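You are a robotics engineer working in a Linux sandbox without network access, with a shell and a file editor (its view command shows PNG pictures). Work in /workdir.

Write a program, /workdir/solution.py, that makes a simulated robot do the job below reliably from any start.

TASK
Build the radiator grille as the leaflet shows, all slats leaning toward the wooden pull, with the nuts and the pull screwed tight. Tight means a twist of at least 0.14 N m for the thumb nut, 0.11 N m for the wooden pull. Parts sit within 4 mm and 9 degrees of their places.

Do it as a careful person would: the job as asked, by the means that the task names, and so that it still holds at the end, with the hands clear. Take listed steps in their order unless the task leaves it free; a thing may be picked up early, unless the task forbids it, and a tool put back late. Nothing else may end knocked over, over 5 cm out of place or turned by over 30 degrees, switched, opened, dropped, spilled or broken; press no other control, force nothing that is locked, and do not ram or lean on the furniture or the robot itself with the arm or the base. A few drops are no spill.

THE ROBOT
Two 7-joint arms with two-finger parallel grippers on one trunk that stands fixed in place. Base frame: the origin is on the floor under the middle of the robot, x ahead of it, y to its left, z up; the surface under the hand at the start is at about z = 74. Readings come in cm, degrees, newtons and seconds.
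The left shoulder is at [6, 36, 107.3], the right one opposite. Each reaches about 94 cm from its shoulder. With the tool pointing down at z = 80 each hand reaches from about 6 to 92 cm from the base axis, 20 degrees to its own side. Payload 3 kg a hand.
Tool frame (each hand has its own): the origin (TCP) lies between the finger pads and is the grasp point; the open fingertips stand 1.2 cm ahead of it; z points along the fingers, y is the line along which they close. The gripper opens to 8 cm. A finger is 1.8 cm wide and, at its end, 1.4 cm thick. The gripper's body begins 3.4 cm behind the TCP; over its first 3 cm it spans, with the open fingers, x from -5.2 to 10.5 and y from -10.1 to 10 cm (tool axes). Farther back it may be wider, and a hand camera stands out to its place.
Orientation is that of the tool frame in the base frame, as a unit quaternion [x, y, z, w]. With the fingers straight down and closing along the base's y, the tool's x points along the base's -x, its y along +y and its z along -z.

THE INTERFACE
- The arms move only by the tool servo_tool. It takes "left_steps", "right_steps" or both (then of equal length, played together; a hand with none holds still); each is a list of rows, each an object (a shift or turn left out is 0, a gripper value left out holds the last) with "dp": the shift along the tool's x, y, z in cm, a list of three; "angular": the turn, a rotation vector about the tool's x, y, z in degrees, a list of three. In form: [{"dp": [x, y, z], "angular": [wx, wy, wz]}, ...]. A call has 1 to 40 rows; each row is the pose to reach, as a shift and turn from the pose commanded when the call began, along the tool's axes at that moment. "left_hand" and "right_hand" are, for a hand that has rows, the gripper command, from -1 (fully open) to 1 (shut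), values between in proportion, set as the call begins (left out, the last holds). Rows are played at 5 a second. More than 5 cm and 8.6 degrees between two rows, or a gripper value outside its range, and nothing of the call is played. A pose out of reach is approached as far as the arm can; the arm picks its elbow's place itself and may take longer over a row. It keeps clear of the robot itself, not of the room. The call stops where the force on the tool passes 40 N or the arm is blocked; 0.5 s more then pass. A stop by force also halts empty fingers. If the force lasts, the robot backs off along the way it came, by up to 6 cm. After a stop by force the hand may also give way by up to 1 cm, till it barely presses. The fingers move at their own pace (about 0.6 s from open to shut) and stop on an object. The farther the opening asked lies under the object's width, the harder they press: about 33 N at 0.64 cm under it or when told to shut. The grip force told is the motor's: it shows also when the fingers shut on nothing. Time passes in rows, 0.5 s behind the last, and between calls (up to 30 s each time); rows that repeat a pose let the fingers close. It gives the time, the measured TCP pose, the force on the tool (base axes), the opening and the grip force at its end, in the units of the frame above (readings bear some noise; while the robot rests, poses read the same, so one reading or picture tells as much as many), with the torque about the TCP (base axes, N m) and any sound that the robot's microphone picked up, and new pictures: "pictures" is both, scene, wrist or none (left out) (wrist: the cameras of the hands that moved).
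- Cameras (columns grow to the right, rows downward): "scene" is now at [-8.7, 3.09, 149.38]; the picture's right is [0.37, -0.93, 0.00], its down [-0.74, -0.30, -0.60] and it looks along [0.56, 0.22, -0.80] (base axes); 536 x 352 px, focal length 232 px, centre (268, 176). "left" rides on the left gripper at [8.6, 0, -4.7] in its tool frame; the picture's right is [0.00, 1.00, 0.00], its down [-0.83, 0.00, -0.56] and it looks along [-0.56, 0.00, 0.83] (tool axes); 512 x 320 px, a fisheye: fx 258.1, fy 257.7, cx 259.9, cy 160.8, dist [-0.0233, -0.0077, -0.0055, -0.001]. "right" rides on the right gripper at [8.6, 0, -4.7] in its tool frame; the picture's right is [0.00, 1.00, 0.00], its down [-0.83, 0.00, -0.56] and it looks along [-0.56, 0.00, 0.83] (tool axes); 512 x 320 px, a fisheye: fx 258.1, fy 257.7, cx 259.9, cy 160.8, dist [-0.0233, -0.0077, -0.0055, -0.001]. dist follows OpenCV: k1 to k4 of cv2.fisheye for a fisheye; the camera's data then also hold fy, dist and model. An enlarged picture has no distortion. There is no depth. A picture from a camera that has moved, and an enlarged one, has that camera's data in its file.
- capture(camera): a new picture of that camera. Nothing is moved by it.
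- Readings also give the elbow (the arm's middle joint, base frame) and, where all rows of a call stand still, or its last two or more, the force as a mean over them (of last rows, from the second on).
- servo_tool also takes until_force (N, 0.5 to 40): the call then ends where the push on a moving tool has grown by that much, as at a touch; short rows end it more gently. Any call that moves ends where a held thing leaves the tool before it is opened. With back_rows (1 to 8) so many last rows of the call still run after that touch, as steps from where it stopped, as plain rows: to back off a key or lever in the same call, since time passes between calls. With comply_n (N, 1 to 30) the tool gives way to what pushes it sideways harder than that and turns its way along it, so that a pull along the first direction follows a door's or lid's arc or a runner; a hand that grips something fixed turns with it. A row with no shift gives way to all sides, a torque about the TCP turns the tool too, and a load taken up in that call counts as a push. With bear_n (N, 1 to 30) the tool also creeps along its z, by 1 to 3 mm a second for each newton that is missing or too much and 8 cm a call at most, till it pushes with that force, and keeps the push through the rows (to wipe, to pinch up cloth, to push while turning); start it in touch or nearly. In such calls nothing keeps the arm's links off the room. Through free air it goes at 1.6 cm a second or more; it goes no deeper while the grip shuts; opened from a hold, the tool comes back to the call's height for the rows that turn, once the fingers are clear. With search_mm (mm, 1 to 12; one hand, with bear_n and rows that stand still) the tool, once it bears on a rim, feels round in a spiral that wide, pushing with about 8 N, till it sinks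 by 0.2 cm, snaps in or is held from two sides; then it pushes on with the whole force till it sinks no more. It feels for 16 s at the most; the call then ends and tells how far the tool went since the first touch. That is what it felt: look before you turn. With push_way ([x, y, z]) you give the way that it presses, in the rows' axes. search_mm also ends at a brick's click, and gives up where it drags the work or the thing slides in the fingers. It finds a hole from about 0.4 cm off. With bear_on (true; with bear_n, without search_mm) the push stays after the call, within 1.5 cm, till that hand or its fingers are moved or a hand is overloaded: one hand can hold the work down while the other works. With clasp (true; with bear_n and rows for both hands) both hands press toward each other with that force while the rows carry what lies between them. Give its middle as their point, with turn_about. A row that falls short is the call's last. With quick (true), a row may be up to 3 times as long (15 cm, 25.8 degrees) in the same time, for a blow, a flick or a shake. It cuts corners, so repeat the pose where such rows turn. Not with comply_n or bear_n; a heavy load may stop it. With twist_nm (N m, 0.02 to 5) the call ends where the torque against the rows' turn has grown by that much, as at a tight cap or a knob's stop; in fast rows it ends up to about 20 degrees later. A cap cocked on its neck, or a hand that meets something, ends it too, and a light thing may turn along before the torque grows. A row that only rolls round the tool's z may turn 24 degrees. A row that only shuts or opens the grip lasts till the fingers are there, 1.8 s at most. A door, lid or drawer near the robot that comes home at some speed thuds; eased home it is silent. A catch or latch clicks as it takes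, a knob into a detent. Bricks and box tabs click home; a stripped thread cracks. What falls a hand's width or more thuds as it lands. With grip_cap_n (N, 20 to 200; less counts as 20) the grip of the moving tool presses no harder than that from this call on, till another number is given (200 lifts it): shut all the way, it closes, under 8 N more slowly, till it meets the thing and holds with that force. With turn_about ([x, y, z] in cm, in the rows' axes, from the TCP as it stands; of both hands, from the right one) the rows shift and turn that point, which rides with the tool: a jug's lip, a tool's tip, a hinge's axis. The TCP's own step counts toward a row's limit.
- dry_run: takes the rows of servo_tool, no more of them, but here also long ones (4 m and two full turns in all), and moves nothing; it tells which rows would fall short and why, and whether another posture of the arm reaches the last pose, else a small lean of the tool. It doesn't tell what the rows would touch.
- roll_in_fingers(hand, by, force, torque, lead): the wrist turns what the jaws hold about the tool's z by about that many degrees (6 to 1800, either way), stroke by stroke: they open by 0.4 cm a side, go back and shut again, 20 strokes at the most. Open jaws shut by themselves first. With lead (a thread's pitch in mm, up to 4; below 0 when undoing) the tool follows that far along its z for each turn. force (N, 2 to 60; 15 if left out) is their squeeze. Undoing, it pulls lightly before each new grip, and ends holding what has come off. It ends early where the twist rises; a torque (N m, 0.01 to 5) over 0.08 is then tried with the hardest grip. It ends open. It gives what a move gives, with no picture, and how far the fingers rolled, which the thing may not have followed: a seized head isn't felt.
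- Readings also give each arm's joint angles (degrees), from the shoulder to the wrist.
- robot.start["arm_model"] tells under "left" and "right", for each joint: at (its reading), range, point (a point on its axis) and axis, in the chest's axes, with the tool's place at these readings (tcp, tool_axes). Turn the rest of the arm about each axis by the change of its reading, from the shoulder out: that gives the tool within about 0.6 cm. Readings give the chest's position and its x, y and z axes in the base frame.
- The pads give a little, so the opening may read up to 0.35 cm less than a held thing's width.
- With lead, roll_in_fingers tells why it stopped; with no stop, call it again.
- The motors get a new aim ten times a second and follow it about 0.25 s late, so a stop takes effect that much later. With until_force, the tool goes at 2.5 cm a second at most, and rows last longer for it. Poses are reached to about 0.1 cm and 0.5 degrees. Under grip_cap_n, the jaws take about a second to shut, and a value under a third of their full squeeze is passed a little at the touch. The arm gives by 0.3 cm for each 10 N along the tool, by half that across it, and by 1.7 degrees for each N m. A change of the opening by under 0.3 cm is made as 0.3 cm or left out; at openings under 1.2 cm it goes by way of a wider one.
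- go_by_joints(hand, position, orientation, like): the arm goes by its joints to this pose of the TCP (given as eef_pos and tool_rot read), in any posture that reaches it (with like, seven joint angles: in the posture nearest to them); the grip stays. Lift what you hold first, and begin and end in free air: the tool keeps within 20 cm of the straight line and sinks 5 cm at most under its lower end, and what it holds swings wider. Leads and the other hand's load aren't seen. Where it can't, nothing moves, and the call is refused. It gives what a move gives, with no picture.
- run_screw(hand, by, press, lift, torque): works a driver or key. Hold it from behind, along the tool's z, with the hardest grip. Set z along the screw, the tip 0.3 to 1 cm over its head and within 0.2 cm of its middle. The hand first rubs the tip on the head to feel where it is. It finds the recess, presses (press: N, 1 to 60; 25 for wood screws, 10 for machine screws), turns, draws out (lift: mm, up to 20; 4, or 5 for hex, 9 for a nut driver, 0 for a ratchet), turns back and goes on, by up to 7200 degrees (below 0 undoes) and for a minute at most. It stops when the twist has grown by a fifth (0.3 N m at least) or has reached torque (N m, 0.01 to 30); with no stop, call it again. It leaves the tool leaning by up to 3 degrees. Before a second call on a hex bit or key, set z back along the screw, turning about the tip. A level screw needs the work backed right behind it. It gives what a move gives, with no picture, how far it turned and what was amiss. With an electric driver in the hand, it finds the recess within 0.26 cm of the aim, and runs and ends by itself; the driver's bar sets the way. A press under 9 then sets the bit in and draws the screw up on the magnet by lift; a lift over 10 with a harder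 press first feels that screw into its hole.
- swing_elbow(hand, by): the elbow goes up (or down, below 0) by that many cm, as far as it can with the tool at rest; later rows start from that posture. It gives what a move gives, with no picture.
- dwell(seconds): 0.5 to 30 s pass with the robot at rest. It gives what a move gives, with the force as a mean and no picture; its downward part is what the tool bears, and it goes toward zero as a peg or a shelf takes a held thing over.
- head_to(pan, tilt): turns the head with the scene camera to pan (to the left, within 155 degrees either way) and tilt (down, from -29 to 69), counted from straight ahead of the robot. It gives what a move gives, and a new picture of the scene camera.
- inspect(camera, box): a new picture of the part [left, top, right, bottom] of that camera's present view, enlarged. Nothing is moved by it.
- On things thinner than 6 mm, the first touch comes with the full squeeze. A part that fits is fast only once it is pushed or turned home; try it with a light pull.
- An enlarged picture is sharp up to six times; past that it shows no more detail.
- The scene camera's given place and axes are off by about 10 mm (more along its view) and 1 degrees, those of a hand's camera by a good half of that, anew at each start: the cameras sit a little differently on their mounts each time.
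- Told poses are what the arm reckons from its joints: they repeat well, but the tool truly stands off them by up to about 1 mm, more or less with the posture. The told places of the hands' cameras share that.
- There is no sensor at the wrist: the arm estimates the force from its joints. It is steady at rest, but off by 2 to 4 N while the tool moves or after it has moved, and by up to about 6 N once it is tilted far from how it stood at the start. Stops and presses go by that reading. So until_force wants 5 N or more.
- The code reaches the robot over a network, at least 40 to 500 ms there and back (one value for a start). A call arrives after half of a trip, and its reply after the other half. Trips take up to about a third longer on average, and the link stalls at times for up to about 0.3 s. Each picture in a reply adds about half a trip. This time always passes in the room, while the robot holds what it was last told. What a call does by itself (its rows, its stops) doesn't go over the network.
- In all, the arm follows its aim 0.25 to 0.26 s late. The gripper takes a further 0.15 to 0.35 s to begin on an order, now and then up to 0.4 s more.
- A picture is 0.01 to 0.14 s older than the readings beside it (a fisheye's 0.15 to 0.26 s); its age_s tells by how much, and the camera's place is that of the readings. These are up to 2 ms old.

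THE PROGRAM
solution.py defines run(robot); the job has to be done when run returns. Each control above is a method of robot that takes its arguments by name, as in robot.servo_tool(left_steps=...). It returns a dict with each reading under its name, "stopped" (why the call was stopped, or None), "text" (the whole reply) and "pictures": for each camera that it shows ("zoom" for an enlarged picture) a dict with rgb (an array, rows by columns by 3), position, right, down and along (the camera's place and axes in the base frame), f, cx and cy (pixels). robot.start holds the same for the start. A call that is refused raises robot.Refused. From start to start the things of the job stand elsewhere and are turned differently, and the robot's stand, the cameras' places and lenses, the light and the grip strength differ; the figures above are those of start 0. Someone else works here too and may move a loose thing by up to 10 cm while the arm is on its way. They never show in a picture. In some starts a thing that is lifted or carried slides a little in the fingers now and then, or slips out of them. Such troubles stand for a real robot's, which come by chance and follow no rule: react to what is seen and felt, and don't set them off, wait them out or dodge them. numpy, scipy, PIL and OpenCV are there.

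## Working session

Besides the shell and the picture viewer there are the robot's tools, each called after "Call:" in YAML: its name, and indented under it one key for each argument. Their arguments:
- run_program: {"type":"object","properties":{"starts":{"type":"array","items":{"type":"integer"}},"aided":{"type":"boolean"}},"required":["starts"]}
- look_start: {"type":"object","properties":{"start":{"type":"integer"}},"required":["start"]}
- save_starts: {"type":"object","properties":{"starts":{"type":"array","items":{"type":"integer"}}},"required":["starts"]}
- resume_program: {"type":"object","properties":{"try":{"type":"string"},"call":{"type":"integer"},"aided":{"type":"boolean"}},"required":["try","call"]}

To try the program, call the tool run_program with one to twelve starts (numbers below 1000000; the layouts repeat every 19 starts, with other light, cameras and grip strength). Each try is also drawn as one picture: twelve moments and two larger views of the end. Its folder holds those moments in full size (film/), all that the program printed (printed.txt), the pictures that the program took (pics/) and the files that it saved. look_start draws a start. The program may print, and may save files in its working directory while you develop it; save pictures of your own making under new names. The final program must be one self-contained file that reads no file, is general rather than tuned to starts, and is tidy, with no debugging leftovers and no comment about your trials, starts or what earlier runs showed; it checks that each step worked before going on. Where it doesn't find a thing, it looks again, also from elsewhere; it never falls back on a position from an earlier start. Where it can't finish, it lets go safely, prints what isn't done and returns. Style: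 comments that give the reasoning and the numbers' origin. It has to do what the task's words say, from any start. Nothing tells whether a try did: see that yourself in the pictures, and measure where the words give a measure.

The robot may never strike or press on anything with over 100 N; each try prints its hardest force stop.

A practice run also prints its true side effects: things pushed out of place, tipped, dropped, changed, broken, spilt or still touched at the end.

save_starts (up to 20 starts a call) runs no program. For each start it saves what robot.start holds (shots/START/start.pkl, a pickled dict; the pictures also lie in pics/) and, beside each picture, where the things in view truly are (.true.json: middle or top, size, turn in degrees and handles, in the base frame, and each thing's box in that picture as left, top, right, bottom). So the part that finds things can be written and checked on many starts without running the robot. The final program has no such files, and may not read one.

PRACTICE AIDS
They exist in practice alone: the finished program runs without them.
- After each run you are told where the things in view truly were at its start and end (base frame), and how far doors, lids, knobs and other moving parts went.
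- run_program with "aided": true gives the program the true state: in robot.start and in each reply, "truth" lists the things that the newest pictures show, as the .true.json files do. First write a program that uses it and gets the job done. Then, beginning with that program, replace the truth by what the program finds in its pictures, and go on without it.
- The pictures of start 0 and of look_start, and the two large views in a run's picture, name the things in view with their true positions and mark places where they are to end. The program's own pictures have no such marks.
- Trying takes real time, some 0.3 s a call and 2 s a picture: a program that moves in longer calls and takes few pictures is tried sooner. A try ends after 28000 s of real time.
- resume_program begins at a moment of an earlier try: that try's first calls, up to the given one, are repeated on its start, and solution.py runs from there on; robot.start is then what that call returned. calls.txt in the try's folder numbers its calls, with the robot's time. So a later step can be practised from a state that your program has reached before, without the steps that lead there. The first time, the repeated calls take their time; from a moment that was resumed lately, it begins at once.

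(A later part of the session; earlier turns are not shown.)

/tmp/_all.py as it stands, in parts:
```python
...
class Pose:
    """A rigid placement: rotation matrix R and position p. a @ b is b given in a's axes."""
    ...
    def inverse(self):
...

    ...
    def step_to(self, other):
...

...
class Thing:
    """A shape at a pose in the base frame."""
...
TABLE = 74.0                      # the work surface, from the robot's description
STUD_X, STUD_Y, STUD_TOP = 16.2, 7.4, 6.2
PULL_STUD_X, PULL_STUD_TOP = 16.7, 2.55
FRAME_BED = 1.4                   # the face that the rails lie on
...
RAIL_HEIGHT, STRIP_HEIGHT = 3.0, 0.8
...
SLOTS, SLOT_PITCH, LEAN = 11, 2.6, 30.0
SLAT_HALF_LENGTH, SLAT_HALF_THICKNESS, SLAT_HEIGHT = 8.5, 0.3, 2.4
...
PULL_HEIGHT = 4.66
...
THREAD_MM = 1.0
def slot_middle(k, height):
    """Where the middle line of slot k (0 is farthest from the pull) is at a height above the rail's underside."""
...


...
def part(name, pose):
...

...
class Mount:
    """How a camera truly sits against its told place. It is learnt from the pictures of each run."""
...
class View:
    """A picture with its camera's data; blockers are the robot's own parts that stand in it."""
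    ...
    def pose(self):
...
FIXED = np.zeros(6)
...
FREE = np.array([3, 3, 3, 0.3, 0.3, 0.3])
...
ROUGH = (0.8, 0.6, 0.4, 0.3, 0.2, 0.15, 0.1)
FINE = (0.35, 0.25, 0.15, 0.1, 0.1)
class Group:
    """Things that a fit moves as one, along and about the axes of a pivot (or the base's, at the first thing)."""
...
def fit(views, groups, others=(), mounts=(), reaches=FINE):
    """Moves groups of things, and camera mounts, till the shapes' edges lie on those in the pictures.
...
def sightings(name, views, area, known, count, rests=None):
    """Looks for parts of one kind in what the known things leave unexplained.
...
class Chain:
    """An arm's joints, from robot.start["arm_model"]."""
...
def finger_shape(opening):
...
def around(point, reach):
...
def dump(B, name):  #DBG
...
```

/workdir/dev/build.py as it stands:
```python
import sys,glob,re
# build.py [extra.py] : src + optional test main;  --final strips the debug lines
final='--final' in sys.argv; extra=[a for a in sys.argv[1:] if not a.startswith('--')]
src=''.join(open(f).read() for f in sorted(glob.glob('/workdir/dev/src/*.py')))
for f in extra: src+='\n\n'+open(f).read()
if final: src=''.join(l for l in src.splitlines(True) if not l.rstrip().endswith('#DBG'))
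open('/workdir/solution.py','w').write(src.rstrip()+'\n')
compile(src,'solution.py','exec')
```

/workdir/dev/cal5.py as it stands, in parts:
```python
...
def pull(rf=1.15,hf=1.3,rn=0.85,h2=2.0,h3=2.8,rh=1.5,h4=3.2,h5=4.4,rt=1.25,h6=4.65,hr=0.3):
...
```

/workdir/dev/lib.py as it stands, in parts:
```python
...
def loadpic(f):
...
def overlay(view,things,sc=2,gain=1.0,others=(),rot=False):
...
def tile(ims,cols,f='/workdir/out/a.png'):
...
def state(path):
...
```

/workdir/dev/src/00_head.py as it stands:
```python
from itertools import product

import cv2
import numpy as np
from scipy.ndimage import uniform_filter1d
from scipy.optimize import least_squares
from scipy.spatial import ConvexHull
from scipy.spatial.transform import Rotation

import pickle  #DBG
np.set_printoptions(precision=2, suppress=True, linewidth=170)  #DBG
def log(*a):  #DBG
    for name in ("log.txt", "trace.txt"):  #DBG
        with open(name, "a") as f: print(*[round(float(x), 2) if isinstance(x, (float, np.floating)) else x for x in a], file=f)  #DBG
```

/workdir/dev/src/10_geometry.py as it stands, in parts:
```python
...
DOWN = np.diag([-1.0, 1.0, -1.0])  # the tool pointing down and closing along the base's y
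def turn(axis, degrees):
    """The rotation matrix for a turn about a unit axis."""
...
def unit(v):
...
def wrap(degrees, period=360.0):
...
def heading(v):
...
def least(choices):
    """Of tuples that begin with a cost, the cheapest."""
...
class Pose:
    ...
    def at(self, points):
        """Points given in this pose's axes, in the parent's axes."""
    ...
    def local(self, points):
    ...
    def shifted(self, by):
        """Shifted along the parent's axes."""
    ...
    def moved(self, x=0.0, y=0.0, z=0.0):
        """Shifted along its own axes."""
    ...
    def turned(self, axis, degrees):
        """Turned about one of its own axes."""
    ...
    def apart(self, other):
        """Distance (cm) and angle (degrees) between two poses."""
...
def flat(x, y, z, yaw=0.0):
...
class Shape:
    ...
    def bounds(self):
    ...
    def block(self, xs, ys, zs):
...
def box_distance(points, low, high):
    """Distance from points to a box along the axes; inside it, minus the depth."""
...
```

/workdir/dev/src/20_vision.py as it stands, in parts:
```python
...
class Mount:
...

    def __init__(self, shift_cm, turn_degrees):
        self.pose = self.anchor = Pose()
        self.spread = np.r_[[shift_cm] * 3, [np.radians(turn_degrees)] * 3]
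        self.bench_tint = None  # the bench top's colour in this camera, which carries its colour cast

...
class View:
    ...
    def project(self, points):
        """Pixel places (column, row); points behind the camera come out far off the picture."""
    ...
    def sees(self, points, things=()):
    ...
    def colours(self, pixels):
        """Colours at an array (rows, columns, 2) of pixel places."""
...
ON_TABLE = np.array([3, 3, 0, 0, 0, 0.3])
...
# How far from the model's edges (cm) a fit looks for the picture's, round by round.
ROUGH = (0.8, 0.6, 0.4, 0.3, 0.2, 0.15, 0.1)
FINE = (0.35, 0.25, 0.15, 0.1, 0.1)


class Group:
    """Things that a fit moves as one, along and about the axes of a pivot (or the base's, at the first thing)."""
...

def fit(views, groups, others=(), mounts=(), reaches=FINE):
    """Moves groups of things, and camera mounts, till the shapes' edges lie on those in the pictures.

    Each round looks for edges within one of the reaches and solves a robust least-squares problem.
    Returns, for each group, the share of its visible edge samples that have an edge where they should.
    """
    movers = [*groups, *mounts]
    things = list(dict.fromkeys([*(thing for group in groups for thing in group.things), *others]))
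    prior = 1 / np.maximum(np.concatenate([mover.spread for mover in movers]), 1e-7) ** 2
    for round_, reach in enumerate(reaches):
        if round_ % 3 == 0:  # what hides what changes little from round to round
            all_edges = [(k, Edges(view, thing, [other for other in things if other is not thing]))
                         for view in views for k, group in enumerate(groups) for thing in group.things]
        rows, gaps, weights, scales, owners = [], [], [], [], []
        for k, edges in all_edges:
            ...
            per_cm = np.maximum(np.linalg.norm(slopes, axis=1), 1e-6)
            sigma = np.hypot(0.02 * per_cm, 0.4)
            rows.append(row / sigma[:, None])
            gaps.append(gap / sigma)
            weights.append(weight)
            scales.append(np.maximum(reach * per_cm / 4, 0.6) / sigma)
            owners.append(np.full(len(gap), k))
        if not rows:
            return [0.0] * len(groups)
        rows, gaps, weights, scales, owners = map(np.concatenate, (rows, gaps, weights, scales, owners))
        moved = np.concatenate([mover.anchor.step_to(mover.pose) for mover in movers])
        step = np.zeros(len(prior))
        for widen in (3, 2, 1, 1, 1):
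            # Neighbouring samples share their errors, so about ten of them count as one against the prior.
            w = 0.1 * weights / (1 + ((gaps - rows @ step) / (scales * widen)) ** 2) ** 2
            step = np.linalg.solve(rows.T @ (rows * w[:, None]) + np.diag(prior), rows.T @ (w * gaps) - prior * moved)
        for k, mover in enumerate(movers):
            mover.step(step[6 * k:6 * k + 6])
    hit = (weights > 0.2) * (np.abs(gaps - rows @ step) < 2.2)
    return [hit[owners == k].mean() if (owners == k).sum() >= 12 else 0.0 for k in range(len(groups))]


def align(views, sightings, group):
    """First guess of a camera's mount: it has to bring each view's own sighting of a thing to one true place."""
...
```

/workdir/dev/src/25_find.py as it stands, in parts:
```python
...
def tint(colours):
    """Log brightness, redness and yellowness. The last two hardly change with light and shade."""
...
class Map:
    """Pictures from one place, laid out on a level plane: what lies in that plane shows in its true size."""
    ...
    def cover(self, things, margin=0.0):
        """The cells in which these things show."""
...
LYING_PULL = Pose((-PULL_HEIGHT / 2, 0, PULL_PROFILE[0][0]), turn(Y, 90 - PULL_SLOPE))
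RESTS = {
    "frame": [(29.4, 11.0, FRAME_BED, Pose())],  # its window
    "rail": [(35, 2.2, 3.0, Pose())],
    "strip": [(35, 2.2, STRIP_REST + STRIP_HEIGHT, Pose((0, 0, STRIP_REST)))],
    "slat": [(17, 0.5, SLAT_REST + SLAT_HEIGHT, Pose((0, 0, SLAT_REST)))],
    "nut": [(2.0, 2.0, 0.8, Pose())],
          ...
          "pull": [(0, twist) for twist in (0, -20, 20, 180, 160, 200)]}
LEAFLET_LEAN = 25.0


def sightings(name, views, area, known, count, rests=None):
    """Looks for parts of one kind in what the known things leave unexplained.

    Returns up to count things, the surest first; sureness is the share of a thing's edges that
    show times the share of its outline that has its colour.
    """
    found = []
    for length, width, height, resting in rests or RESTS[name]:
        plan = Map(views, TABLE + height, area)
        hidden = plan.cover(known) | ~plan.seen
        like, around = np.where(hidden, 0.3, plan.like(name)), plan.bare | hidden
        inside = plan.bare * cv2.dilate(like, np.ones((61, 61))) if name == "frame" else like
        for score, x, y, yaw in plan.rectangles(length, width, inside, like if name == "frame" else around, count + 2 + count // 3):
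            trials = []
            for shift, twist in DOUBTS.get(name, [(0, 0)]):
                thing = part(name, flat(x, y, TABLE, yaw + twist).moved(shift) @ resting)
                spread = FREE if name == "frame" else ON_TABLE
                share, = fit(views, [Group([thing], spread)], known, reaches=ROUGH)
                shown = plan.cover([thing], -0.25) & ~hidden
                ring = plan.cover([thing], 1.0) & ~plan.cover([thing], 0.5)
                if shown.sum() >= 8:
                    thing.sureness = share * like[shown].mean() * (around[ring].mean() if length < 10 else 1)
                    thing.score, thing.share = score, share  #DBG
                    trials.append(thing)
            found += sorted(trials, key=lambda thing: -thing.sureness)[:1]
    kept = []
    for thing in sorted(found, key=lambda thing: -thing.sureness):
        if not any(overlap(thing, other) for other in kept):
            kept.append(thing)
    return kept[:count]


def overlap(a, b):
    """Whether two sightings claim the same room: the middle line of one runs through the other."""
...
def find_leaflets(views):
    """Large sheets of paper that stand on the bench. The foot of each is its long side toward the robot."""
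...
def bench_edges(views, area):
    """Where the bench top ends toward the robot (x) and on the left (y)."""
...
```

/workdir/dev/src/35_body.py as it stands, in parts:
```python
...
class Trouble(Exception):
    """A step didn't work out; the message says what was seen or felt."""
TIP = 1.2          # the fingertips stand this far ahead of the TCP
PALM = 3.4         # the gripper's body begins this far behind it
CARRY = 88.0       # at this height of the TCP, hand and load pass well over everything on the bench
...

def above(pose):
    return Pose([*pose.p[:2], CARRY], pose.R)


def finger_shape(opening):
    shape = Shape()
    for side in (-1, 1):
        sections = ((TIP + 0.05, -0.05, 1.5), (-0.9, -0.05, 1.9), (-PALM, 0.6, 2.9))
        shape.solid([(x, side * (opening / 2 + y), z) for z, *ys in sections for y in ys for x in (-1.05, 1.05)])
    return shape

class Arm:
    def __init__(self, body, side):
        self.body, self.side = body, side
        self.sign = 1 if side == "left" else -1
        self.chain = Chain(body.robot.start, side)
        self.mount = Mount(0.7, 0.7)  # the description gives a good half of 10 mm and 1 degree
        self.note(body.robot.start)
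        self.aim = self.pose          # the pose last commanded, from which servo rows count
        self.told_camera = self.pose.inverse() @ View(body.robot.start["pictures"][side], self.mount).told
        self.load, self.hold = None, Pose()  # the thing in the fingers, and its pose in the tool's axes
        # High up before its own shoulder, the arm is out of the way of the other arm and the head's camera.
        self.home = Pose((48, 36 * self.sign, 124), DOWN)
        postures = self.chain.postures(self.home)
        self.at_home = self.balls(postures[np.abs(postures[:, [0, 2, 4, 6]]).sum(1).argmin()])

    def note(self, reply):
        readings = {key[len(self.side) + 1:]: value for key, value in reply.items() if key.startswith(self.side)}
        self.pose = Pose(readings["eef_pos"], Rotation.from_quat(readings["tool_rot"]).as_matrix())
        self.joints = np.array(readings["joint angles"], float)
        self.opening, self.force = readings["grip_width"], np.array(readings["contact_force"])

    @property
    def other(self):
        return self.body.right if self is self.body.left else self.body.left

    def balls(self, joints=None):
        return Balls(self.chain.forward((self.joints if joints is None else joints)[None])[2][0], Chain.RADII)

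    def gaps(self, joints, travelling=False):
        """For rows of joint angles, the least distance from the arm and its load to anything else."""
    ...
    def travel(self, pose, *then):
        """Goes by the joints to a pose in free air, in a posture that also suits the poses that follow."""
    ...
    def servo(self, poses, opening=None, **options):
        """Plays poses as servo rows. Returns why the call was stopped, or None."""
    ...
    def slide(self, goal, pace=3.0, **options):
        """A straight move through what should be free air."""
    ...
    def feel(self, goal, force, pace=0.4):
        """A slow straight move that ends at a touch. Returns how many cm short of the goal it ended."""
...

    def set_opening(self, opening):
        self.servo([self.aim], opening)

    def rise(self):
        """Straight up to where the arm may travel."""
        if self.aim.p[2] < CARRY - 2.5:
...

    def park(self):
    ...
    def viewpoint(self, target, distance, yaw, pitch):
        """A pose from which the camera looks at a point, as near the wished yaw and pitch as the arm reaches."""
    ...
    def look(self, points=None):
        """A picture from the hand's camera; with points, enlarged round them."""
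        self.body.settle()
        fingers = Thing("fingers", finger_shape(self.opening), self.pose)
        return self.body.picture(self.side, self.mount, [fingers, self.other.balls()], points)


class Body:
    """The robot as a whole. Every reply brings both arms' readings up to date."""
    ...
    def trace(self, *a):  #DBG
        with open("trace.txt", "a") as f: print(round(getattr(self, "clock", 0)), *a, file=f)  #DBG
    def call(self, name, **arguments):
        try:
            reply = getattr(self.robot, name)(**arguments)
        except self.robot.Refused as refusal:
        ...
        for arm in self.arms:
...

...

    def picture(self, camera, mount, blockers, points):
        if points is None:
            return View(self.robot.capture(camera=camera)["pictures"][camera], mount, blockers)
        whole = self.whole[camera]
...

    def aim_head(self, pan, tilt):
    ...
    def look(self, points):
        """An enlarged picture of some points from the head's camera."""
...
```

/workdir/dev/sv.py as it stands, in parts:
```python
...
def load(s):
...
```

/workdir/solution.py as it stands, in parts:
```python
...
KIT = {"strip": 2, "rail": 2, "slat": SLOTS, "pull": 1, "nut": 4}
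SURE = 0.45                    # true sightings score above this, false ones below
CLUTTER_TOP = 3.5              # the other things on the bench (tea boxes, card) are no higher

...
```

```bash
cd /workdir/dev; ./r <<'E'
for run,pic in (('022_start1','032'),('022_start2','043')):
    F=state(f'/workdir/runs/{run}/trouble.pkl'); B=F.bench; arm=F.body.right
    v=View(loadpic(f'/workdir/runs/{run}/pics/{pic}_zoom.png'),arm.mount,[Thing("fingers", finger_shape(arm.opening), arm.pose)])
    print(arm.pose.p, arm.mount.bench_tint, F.body.left.mount.bench_tint, B.frame.pose.p)
    for t in sightings('frame',[v],around(B.frame.pose.p,40),[],2): print('  ',t.pose.p,t.pose.yaw,t.sureness,t.share,t.score)
    f=part('frame',B.frame.pose); print(fit([v],[Group([f],FREE)],reaches=ROUGH),f.pose.p)
    f=part('frame',B.frame.pose); print(fit([v],[Group([f],FREE)],reaches=(2,1.5,1.2)+ROUGH),f.pose.p)
E
```

```text
[55.88 12.5  94.81] [ 4.63  -0.194  0.23 ] [ 4.597 -0.187  0.238] [60.004 16.59  74.   ]
   [59.791 15.122 74.731] 88.2219902401745 0.22560799602414294 0.40052015604681407 1.1338458148539394
   [45.893 25.763 74.457] 88.97024592427633 0.08959012154651726 0.4741847826086957 0.8226349478027143
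[np.float64(0.4347258485639687)] [59.662 16.359 73.893]
[np.float64(0.9373333333333334)] [60.957 18.085 71.728]
[52.12 13.4  93.97] [ 4.42  -0.262  0.166] [ 4.457 -0.275  0.151] [53.041 21.713 74.   ]
   [52.599 18.772 73.212] 88.55283766162792 0.386543591318645 0.5872020075282308 1.4110568444522864
[np.float64(0.47477360931435963)] [52.941 22.564 73.878]
[np.float64(0.9528795811518325)] [52.575 22.494 72.613]
```

```bash
cd /workdir/dev; tail -4 /workdir/runs/022_start1/trace.txt | cut -c1-200;  tail -6 /workdir/runs/022_start2/trace.txt | cut -c1-200; tail -8 /workdir/runs/022_start1/calls.txt; ./r <<'E'
ims=[]
for run,pic,pic2 in (('022_start1','032','034'),('022_start2','043','045')):
    F=state(f'/workdir/runs/{run}/trouble.pkl'); B=F.bench; arm=F.body.right
    for p in (f'{pic}_zoom',f'{pic2}_right'):
        P=loadpic(f'/workdir/runs/{run}/pics/{p}.png'); print({k:v for k,v in P.items() if k!='rgb'})
        v=View(P,arm.mount,[Thing("fingers", finger_shape(arm.opening), arm.pose)])
        f=part('frame',B.frame.pose); ims.append(overlay(v,[f],1.4)); print(fit([v],[Group([f],FREE)],reaches=(2,1.5,1.2)+ROUGH),f.pose.p, np.degrees(B.frame.pose.step_to(f.pose)[3:]))
tile(ims,2)
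E
```

```text
stud redness [0.48 0.2 ]
28 left travel [ 48.  36. 124.] cost 0.540266182812564 [[  3. -25.  -3. 119.  -1.  86.   1.]]
32 right travel [55.9  12.49 94.8 ] cost 0.5557365743575545 [[42. 36.  3. 84. -2. 65.  1.]]
TROUBLE the frame isn't to be seen
28 left travel [ 48.  36. 124.] cost 0.522778680275035 [[  3. -25.  -2. 119.  -1.  86.   1.]]
32 right travel [49.9  17.88 93.56] cost 0.563878432121742 [[49. 37.  3. 85. -2. 64.  1.]]
36 right travel [49.58 17.97 93.92] cost 0.3385208549369432 [[50. 37. -1. 84.  9. 66. 49.]]
41 right travel [47.31 23.88 93.05] cost 0.1596882934764653 [[57. 40. -2. 80.  1. 59. 29.]]
44 right travel [52.07 13.46 93.92] cost 0.37890944641395424 [[ 47.  35.   1.  86.  -6.  68. -25.]]
TROUBLE the frame isn't to be seen
22 28.2 s dwell
23 28.3 s inspect
24 31.6 s go_by_joints
25 34.2 s go_by_joints
26 35.3 s dwell
27 35.5 s inspect
28 36.8 s capture
29 37.0 s capture
{'position': array([50.55,  7.4 , 98.98]), 'right': array([-0.697,  0.717, -0.002]), 'down': array([0.625, 0.61 , 0.487]), 'along': array([ 0.35 ,  0.338, -0.873]), 'f': 119.4, 'cx': 255.8, 'cy': 255.8, 'age_s': 0.19}
[np.float64(0.9373333333333334)] [60.957 18.085 71.728] [ 1.024 -0.484  0.151]
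{'position': array([50.55,  7.4 , 98.97]), 'right': array([-0.697,  0.717, -0.002]), 'down': array([0.625, 0.61 , 0.487]), 'along': array([ 0.35 ,  0.338, -0.873]), 'f': 258.1, 'cx': 259.9, 'cy': 160.8, 'fy': 257.7, 'dist': array([-0.023, -0.008, -0.005, -0.001]), 'model': 'fisheye', 'age_s': 0.18}
[np.float64(0.44)] [59.654 16.272 73.211] [ 0.73  -0.103  0.536]
{'position': array([ 50.19,   6.06, 100.06]), 'right': array([-0.969,  0.247,  0.001]), 'down': array([0.226, 0.884, 0.41 ]), 'along': array([ 0.1  ,  0.397, -0.912]), 'f': 260.5, 'cx': 326.4, 'cy': 257.9, 'age_s': 0.179}
[np.float64(0.9528795811518325)] [52.575 22.494 72.613] [0.344 0.075 0.062]
{'position': array([ 50.19,   6.06, 100.06]), 'right': array([-0.969,  0.247,  0.001]), 'down': array([0.226, 0.884, 0.41 ]), 'along': array([ 0.1  ,  0.397, -0.912]), 'f': 258.1, 'cx': 259.9, 'cy': 160.8, 'fy': 257.7, 'dist': array([-0.023, -0.008, -0.005, -0.001]), 'model': 'fisheye', 'age_s': 0.167}
[np.float64(0.9635416666666666)] [52.598 22.456 72.604] [0.699 0.087 0.019]
```

View /workdir/out/a.png

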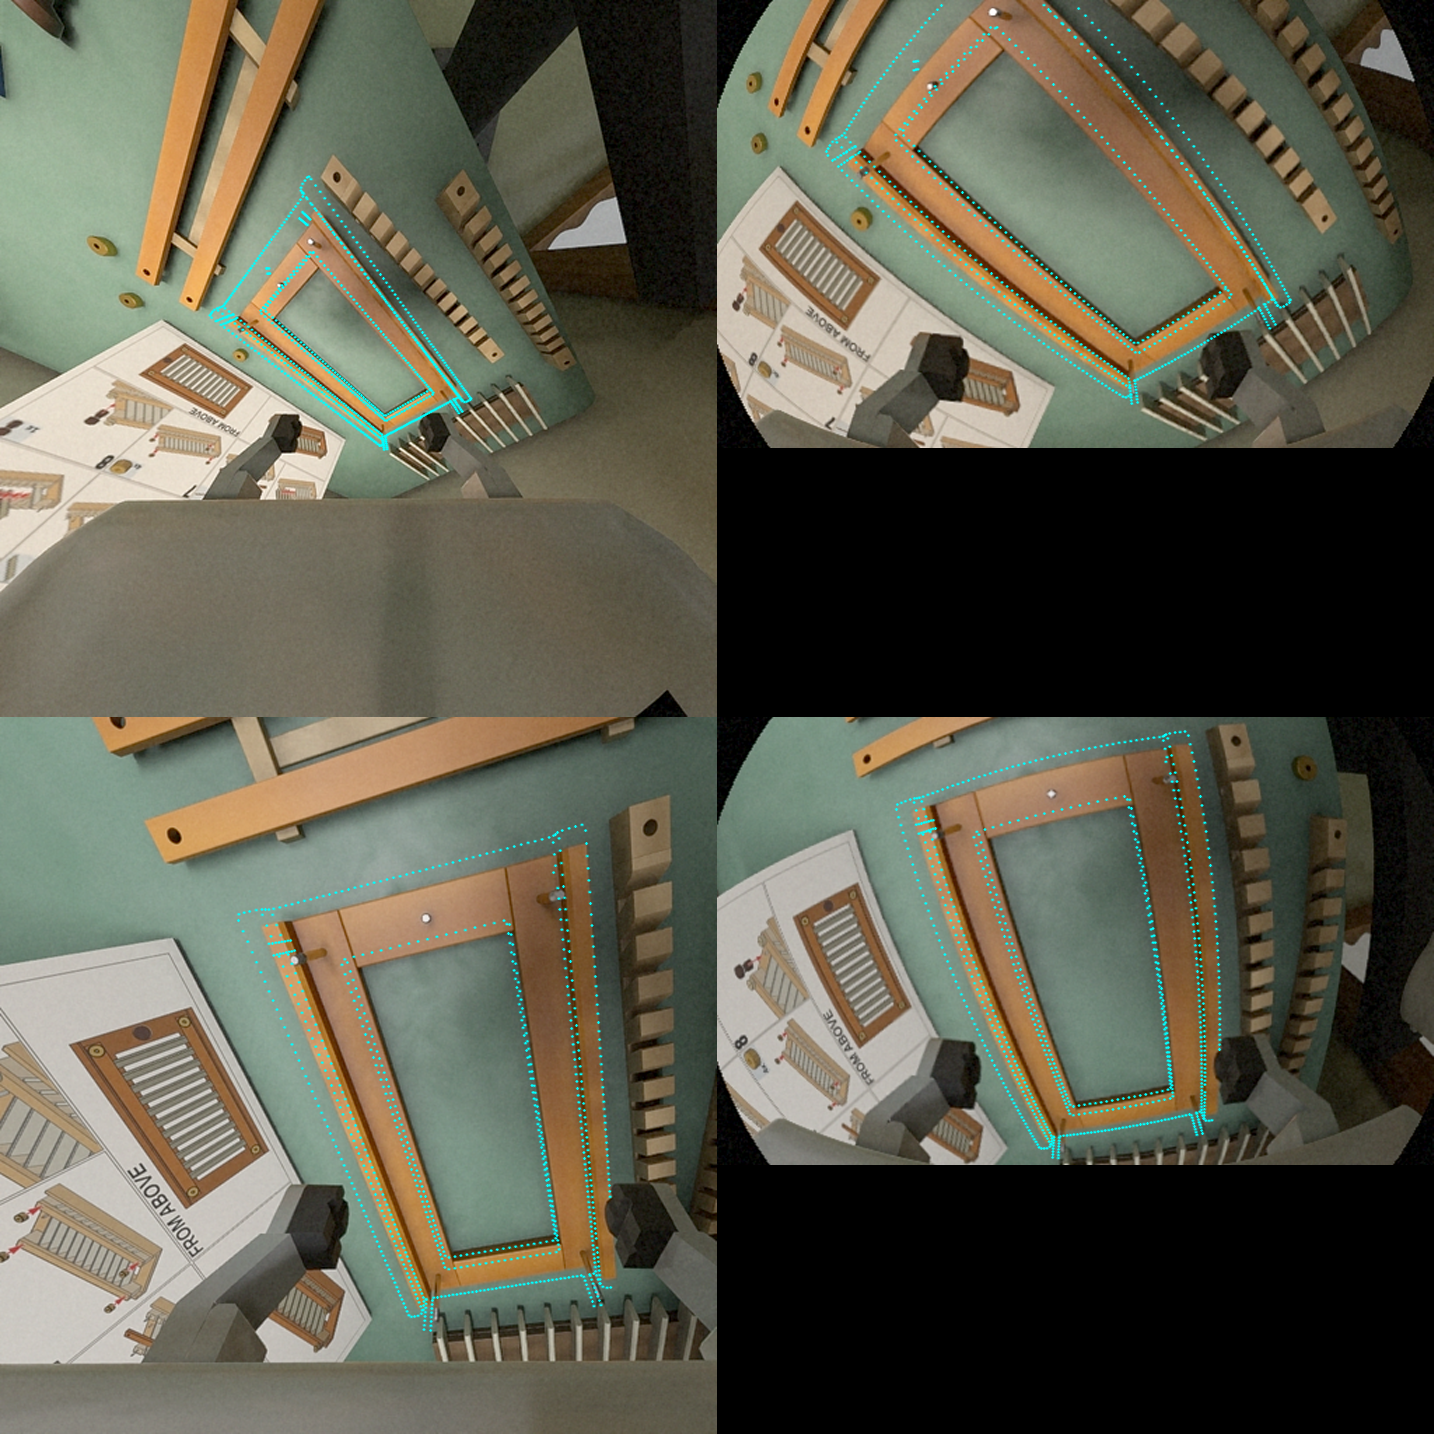

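```bash
cd /workdir/dev; ./r <<'E'
run='022_start2'
F=state(f'/workdir/runs/{run}/trouble.pkl'); B=F.bench; arm=F.body.right
for sc in (0.94,0.96,0.98,1.0,1.02):
    m=Mount(2,0.7)
    V=[]
    for p in ('032','036','039','043'):
        P=loadpic(f'/workdir/runs/{run}/pics/{p}_zoom.png'); P['f']*=sc; v=View(P,m); v.blockers=[Thing("fingers", finger_shape(8), v.told@arm.told_camera.inverse())]; V.append(v)
    f=part('frame',B.frame.pose)
    print(sc,fit(V,[Group([f],FIXED)],mounts=[m],reaches=(2,1.5,1.2)+ROUGH+FINE),m.pose.p,np.degrees(Pose().step_to(m.pose)[3:]))
ims=[]
for run,p in (('022_start1','000_right'),('022_start1','000_left'),('022_start2','000_right'),('022_start2','000_left')):
    P=loadpic(f'/workdir/runs/{run}/pics/{p}.png'); im=P['rgb'][150:300,130:390]
    im=cv2.resize(im,None,fx=2.5,fy=2.5); ims.append((255*(im/255.)**0.6).astype(np.uint8))
tile(ims,2)
E
```

```text
0.94 [np.float64(0.8978246539222149)] [-0.43   0.6    0.102] [ 1.175 -0.386  0.106]
0.96 [np.float64(0.914654316903738)] [-0.454  0.486 -0.431] [ 0.875 -0.325  0.103]
0.98 [np.float64(0.9244089244089244)] [-0.513  0.403 -0.963] [ 0.637 -0.208  0.096]
1.0 [np.float64(0.9253931080628973)] [-0.58   0.312 -1.49 ] [ 0.395 -0.082  0.094]
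1.02 [np.float64(0.9281396910678308)] [-0.64   0.186 -2.015] [0.115 0.025 0.1  ]
```

View /workdir/out/a.png

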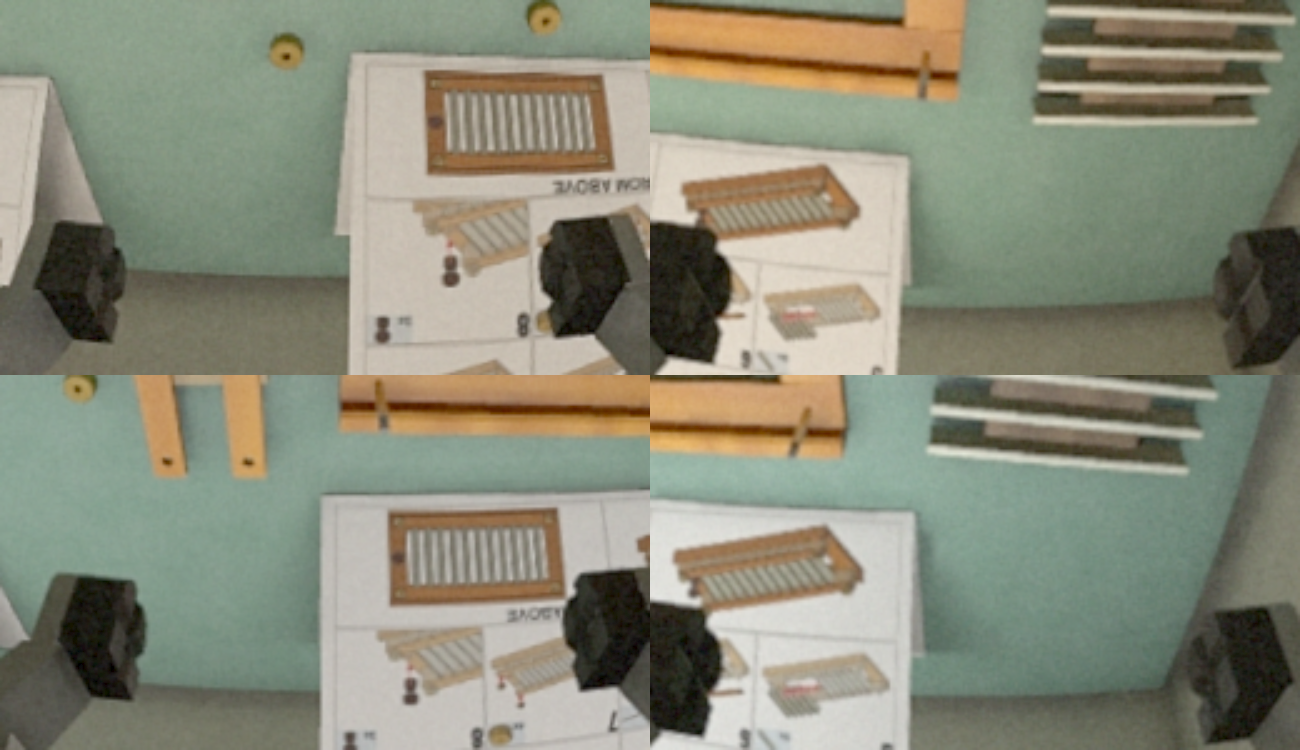

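```bash
cd /workdir/dev; grep -h "confirm\|early" /workdir/runs/022_start[478]/log.txt | cut -c1-120; grep -h "confirm\|early" /workdir/runs/017_start3/printed.txt | cut -c1-120 | head -24; python3 - <<'E'
import pickle
s=pickle.load(open('/workdir/shots/0/start.pkl','rb'))
print(s['arm_model']['left']['range'], s['arm_model']['right']['range'])
E
ls /workdir/out/*.pkl | wc -l; grep -v "^$" /workdir/runs/020_start3/printed.txt | cut -c300-700
```

```text
confirm 0.92 [-0.06  0.02  0.03 -0.    0.    0.  ]
confirm 0.92 [ 0.05  0.01 -0.04 -0.   -0.   -0.  ]
early 0.1 short 0.04
confirm 0.91 [ 0.03 -0.02  0.06 -0.02 -0.01 -0.  ]
early 0.1 short 0.03
confirm 0.95 [-0.06 -0.01  0.06 -0.    0.   -0.  ]
confirm 0.9 [ 0.08  0.09  0.03  0.    0.   -0.  ]
confirm 0.94 [-0.04  0.06  0.07 -0.   -0.   -0.  ]
early 0.1 short 0.08
confirm 0.96 [-0.04 -0.03  0.02 -0.01 -0.01 -0.01]
early 0.1 short 0.06
confirm 0.96 [-0.11 -0.01  0.02 -0.01 -0.   -0.  ]
confirm 0.92 [-0.04  0.02  0.02 -0.    0.    0.  ]
confirm 0.91 [-0.01  0.07  0.    0.    0.    0.  ]
early 0.1 short 0.03
confirm 0.93 [-0.07 -0.    0.07 -0.01 -0.01 -0.  ]
early 0.2 short 0.06
confirm 0.94 [-0.06 -0.07  0.04 -0.03 -0.01 -0.  ]
early 0.1 short 0.04
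confirm 0.91 [-0.05 -0.08  0.03 -0.02 -0.   -0.  ]
early 0.3 short 0.09
confirm 0.94 [-0.07 -0.01  0.03 -0.01  0.   -0.  ]
early 0.2 short 0.02
confirm 0.94 [-0.01 -0.04 -0.03 -0.   -0.01  0.  ]
early 0.1 short 0.04
confirm 0.99 [-0.01 -0.04 -0.02 -0.01 -0.    0.  ]
early 0.1 short 0.05
confirm 0.92 [ 0.01 -0.01 -0.05 -0.01 -0.01  0.01]
early 0.1 short 0.05
confirm 0.96 [ 0.02 -0.03 -0.02 -0.01 -0.    0.01]
early 0.1 short 0.03
confirm 0.96 [ 0.04 -0.02 -0.01 -0.   -0.    0.01]
early 0.8 short 0.07
confirm 0.97 [-0.08 -0.06  0.02 -0.02  0.01 -0.  ]
early 0.1 short 0.03
confirm 0.94 [ 0.02 -0.01 -0.04 -0.   -0.01  0.  ]
early 0.1 short 0.05
confirm 0.94 [-0.03  0.   -0.04 -0.01  0.01  0.01]
early 0.1 short 0.05
confirm 0.93 [-0.04  0.01 -0.03  0.    0.    0.  ]
[[-164.0, 164.0], [-99.0, 99.0], [-164.0, 164.0], [6.0, 174.0], [-164.0, 164.0], [-33.0, 179.0], [-209.0, 119.0]] [[-164.0, 164.0], [-99.0, 99.0], [-164.0, 164.0], [6.0, 174.0], [-164.0, 164.0], [-33.0, 179.0], [-209.0, 119.0]]
23
 'fingers rolled: 1040.0', 'strokes: 7']
.0]', 'fingers rolled: 389.0', 'strokes: 6', 'stopped: the twist at the wrist rose to the torque asked for']
', 'fingers rolled: 62.0', 'strokes: 3', 'stopped: the twist at the wrist rose to the torque asked for']
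```

```bash
cd /workdir/dev; cp -r src src_bak1; python3 - <<'E'
import re
def sub(f,a,b,n=1):
    s=open('src/'+f).read(); assert s.count(a)>=1,(f,a); assert n==0 or s.count(a)==n,(f,a,s.count(a)); open('src/'+f,'w').write(s.replace(a,b))
sub('00_head.py','from itertools import product','from functools import cached_property, partial\nfrom itertools import islice, product')
sub('00_head.py','import least_squares','import least_squares, linear_sum_assignment')
sub('10_geometry.py','    @property\n    def bounds','    @cached_property\n    def bounds')
sub('10_geometry.py','    @property\n    def spine','    @cached_property\n    def spine')
sub('20_vision.py','''    def __init__(self, shift_cm, turn_degrees):
        self.pose = self.anchor = Pose()
        self.spread = np.r_[[shift_cm] * 3, [np.radians(turn_degrees)] * 3]
''','''    def __init__(self, shift_cm, turn_degrees):
        self.pose = self.anchor = Pose()
        self.spread = np.r_[shift_cm * np.array([1, 1, 2.5]), [np.radians(turn_degrees)] * 3]  # more along its view
''')
sub('20_vision.py','''ROUGH = (0.8, 0.6, 0.4, 0.3, 0.2, 0.15, 0.1)
FINE = (0.35, 0.25, 0.15, 0.1, 0.1)
''','''FINE = (0.35, 0.25, 0.15, 0.1, 0.1)
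ROUGH = (0.8, 0.6, 0.4, 0.3, 0.2, 0.15, 0.1)
WIDE = (2.0, 1.5, 1.2, *ROUGH)
''')
sub('20_vision.py','mounts=(), reaches=FINE):','mounts=(), reaches=FINE, unseen=0.0):')
sub('20_vision.py','''have an edge where they should.
''','''have an edge where they should
    (or unseen, where next to nothing of it is in view).
''')
sub('20_vision.py','return [0.0] * len(groups)','return [unseen] * len(groups)')
sub('20_vision.py','>= 12 else 0.0 for','>= 12 else unseen for')
sub('25_find.py','''                spread = FREE if name == "frame" else ON_TABLE
                share, = fit(views, [Group([thing], spread)], known, reaches=ROUGH)
''','''                # The frame is sought before the camera's true place is known, so it may seem to be off the table.
                spread, reaches = (FREE, WIDE) if name == "frame" else (ON_TABLE, ROUGH)
                share, = fit(views, [Group([thing], spread)], known, reaches=reaches)
''')
sub('35_body.py','''def above(pose):
    return Pose([*pose.p[:2], CARRY], pose.R)


def finger_shape(opening):
    shape = Shape()
''','''def above(pose):
    """The pose drawn back along the tool's z to the carrying height."""
    return pose.moved(z=(CARRY - pose.p[2]) / pose.R[2, 2])


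def hand_shape(opening):
    """What the hand hides from its own camera."""
    shape = Shape()
    shape.block((-3.2, 3.2), (-10, 10), (-9, -PALM))
''')
sub('35_body.py','''        fingers = Thing("fingers", finger_shape(self.opening), self.pose)
        return self.body.picture(self.side, self.mount, [fingers, self.other.balls()], points)''','''        hand = Thing("hand", hand_shape(self.opening), self.pose)
        return self.body.picture(self.side, self.mount, [hand, self.other.balls()], points)''')
sub('35_body.py','''        self.load, self.hold = None, Pose()  # the thing in the fingers, and its pose in the tool's axes
''','''        self.load = self.grip = None  # the thing in the fingers, and how it was taken
        self.hold = Pose()            # its pose in the tool's axes, as last seen
''')
sub('35_body.py','''    def set_opening(self, opening):''','''    def roll(self, degrees, advance=0.0, **options):
        """Turns the tool about its z, at the 24 degrees a row that a pure roll may take. Returns as servo does."""
        count = int(abs(degrees) / 23.5) + 1
        options[self.side + "_steps"] = [{"dp": [0, 0, advance * share], "angular": [0, 0, degrees * share]}
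                                         for share in np.arange(1, count + 1) / count]
        goal = self.aim.turned(Z, degrees).moved(z=advance)
        stopped = self.body.call("servo_tool", **options)["stopped"]
        self.aim = self.pose if stopped else goal
        self.body.trace("   roll", round(degrees), self.pose.p, self.joints, "F", self.force, "w", self.opening)  #DBG
        return stopped

    def set_opening(self, opening):''')
sub('35_body.py','''        """Straight up to where the arm may travel."""''','''        """Back out to where the arm may travel."""''')
E
cat > src/40_bench.py <<'E'


# ----------------------------------------------------------------------------------------------
# What lies where
# ----------------------------------------------------------------------------------------------

AREA = ((18, -40), (92, 78))   # the part of the bench that is searched: about what the arms can reach
KIT = {"strip": 2, "rail": 2, "slat": SLOTS, "pull": 1, "nut": 4}
SURE = 0.45                    # true sightings score above this, false ones below
MATCH = 0.55                   # a shape in its true place finds well over this share of its edges
CLUTTER_TOP = 3.5              # the other things on the bench (tea boxes, card) are no higher
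# The hands' cameras look at these places for what the head can't see, behind a shoulder or behind a part.
LOOKOUTS = {"left": [(36, 54), (62, 52), (68, 30), (42, 26)], "right": [(68, 4), (68, -22), (42, -24), (42, 0)]}


def around(point, reach):
    return point[:2] - reach, point[:2] + reach


def corners_of(things, margin=0.0):
    """The corners of the things' bounding boxes."""
    boxes = [(thing.pose, thing.shape.bounds[0] - margin, thing.shape.bounds[1] + margin) for thing in things]
    return np.vstack([pose.at(list(product(*zip(low, high)))) for pose, low, high in boxes])


def hand_boxes(opening):
    """Boxes round fingertips, fingers, body and camera in the tool's axes, drawn out backward along the way in."""
    boxes = [((-5.2, -10.1, -30), (3.2, 10.1, -PALM)), ((6.5, -2, -30), (10.5, 2, -PALM))]
    for front, thickness in ((TIP, 1.45), (0.2, 1.7), (-0.9, 2.3)):
        boxes += [((-0.9, opening / 2, -30), (0.9, opening / 2 + thickness, front)),
                  ((-0.9, -opening / 2 - thickness, -30), (0.9, -opening / 2, front))]
    return np.array(boxes)


class Bench:
    def __init__(self, body):
        self.body = body
        self.frame = None
        self.loose, self.fitted = [], []      # the parts that wait, and those in the grille
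        self.leaflets, self.holders = [], []
        self.clutter = np.zeros((0, 3))       # points on whatever else stands on the bench

    @property
    def things(self):
        return [self.frame, *self.fitted, *self.loose, *self.leaflets, *self.holders]

    def others(self, *these):
        return [thing for thing in self.things if thing not in these]

    def waiting(self, name):
        return [thing for thing in self.loose if thing.name == name]

    def missing(self):
        """How many parts of each kind aren't accounted for."""
        counts = {name: count - sum(thing.name == name for thing in self.things) for name, count in KIT.items()}
        return {name: count for name, count in counts.items() if count > 0}

    def grille(self, without=None):
        """The frame with what is in it, to be fitted to pictures as one: it slides on the bench at a light push."""
        return Group([self.frame, *(thing for thing in self.fitted if thing is not without)], ON_TABLE)

    def overview(self):
        """The bench from the head, in four enlarged parts, with both arms out of the way."""
        for arm in self.body.arms:
            arm.park()
        return [self.body.look(list(product(xs, ys, (TABLE, TABLE + 3))))
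                for xs in ((16, 56), (52, 94)) for ys in ((-40, 21), (17, 80))]

    def get_bearings(self, pan, tilt):
        """Finds the frame and the room, learns on the frame how the three cameras truly sit, and finds the kit."""
        body = self.body
        for arm in body.right, body.left:
            arm.park()
        body.aim_head(pan, tilt)
        views = self.overview()
        self.frame = self.sight_frame(views, AREA)
        self.map_room(views)
        self.calibrate(body.left)
        self.calibrate(body.right)
        views = self.overview()
        align(views[:1], [self.sight_frame(views, AREA).pose], Group([self.frame], FIXED + 1e-6))
        share, = fit(views, [Group([self.frame], FIXED)], mounts=[body.mount], reaches=ROUGH)
        log("scene share", share, body.mount.pose.p, np.degrees(Pose().step_to(body.mount.pose)[3:]))  #DBG
        if share < 0.7:
            raise Trouble("the head's camera and the hands' don't agree on the frame")
        self.map_room(views)
        self.take_stock(views, RESTS)

    def sight_frame(self, views, area):
        """The frame as these views show it, turned the same way round as it was last seen."""
        found = sightings("frame", RESTS["frame"], views, area, [], 1)
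        if not found:
            raise Trouble("the frame isn't to be seen")
        frame, = found
        if self.frame is not None and abs(wrap(frame.pose.yaw - self.frame.pose.yaw)) > 90:
            frame.pose = frame.pose.turned(Z, 180)
        return frame

    def map_room(self, views):
        views, room = [self.body.whole["scene"], *views], self.body.room
        room.front, room.left = bench_edges(views, ((10, -40), (92, 90)))
        self.leaflets = find_leaflets(views)
        room.leaflets = [(leaflet.pose, *leaflet.shape.bounds) for leaflet in self.leaflets]
        log("room", room.front, room.left, [(l.pose.p[:2], round(l.pose.yaw)) for l in self.leaflets])  #DBG

    def calibrate(self, arm):
        """Only with the right mount do views from different sides put the frame in one place."""
        frame, views, poses = self.frame, [], []
        frame.pose = flat(*frame.pose.p[:2], TABLE, frame.pose.yaw)
        outward = heading(frame.pose.p - arm.chain.points[0])
        for swing, pitch, along in ((0, 20, 0), (-55, 10, 4), (-25, 0, -5), (25, 25, 5), (60, 10, -4)):
            target = frame.pose.at((along, 0, FRAME_BED))
            arm.travel(arm.viewpoint(target, 27, outward + swing, pitch))
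            view = arm.look(corners_of([frame], 2))
            with suppress(Trouble):  # three good views are enough
                poses.append(self.sight_frame([view], around(frame.pose.p, 40)).pose)
                views.append(view)
        if len(views) < 3:
            raise Trouble(f"the {arm.side} camera doesn't see the frame")
        align(views, poses, Group([frame], ON_TABLE + 1e-6))
        share, = fit(views, [Group([frame], ON_TABLE)], mounts=[arm.mount], reaches=ROUGH)
        log(arm.side, len(views), "share", share, "mount", arm.mount.pose.p, np.degrees(Pose().step_to(arm.mount.pose)[3:]), "frame", frame.pose.p, frame.pose.yaw)  #DBG
        if share < 0.7:
            raise Trouble(f"the {arm.side} camera's views of the frame don't agree")
        # The pull's stud is grey; at the other end the same spot shows red wood.
        spots = [frame.pose.at([(end * PULL_STUD_X, 0, FRAME_BED + z) for z in (0.2, 0.4, 0.6)]) for end in (1, -1)]
        redness = [np.median([tint(view.colours(view.project(spot)[None]))[..., 1] for view in views
                              if view.sees(spot).all()]) for spot in spots]
        log("stud redness", np.array(redness))  #DBG
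        if redness[0] > redness[1]:
            frame.pose = frame.pose.turned(Z, 180)
        arm.park()

    def survey(self):
        """After a mishap: where is everything now?"""
        views = self.overview()
        share, = fit(views, [self.grille()], self.things, reaches=ROUGH)
        log("survey: grille", share, self.frame.pose.p, self.frame.pose.yaw)  #DBG
        if share < MATCH:
            raise Trouble("the frame isn't to be seen")
        # What was known stays, unless the pictures show it gone.
        self.loose = [thing for thing in self.loose
                      if fit(views, [Group([thing], ON_TABLE / 10)], self.others(thing), unseen=1)[0] > MATCH]
        self.take_stock(views, RESTS)

    def take_stock(self, views, rests):
        """Finds the parts that aren't accounted for: in the head's views, then with the hands' cameras."""
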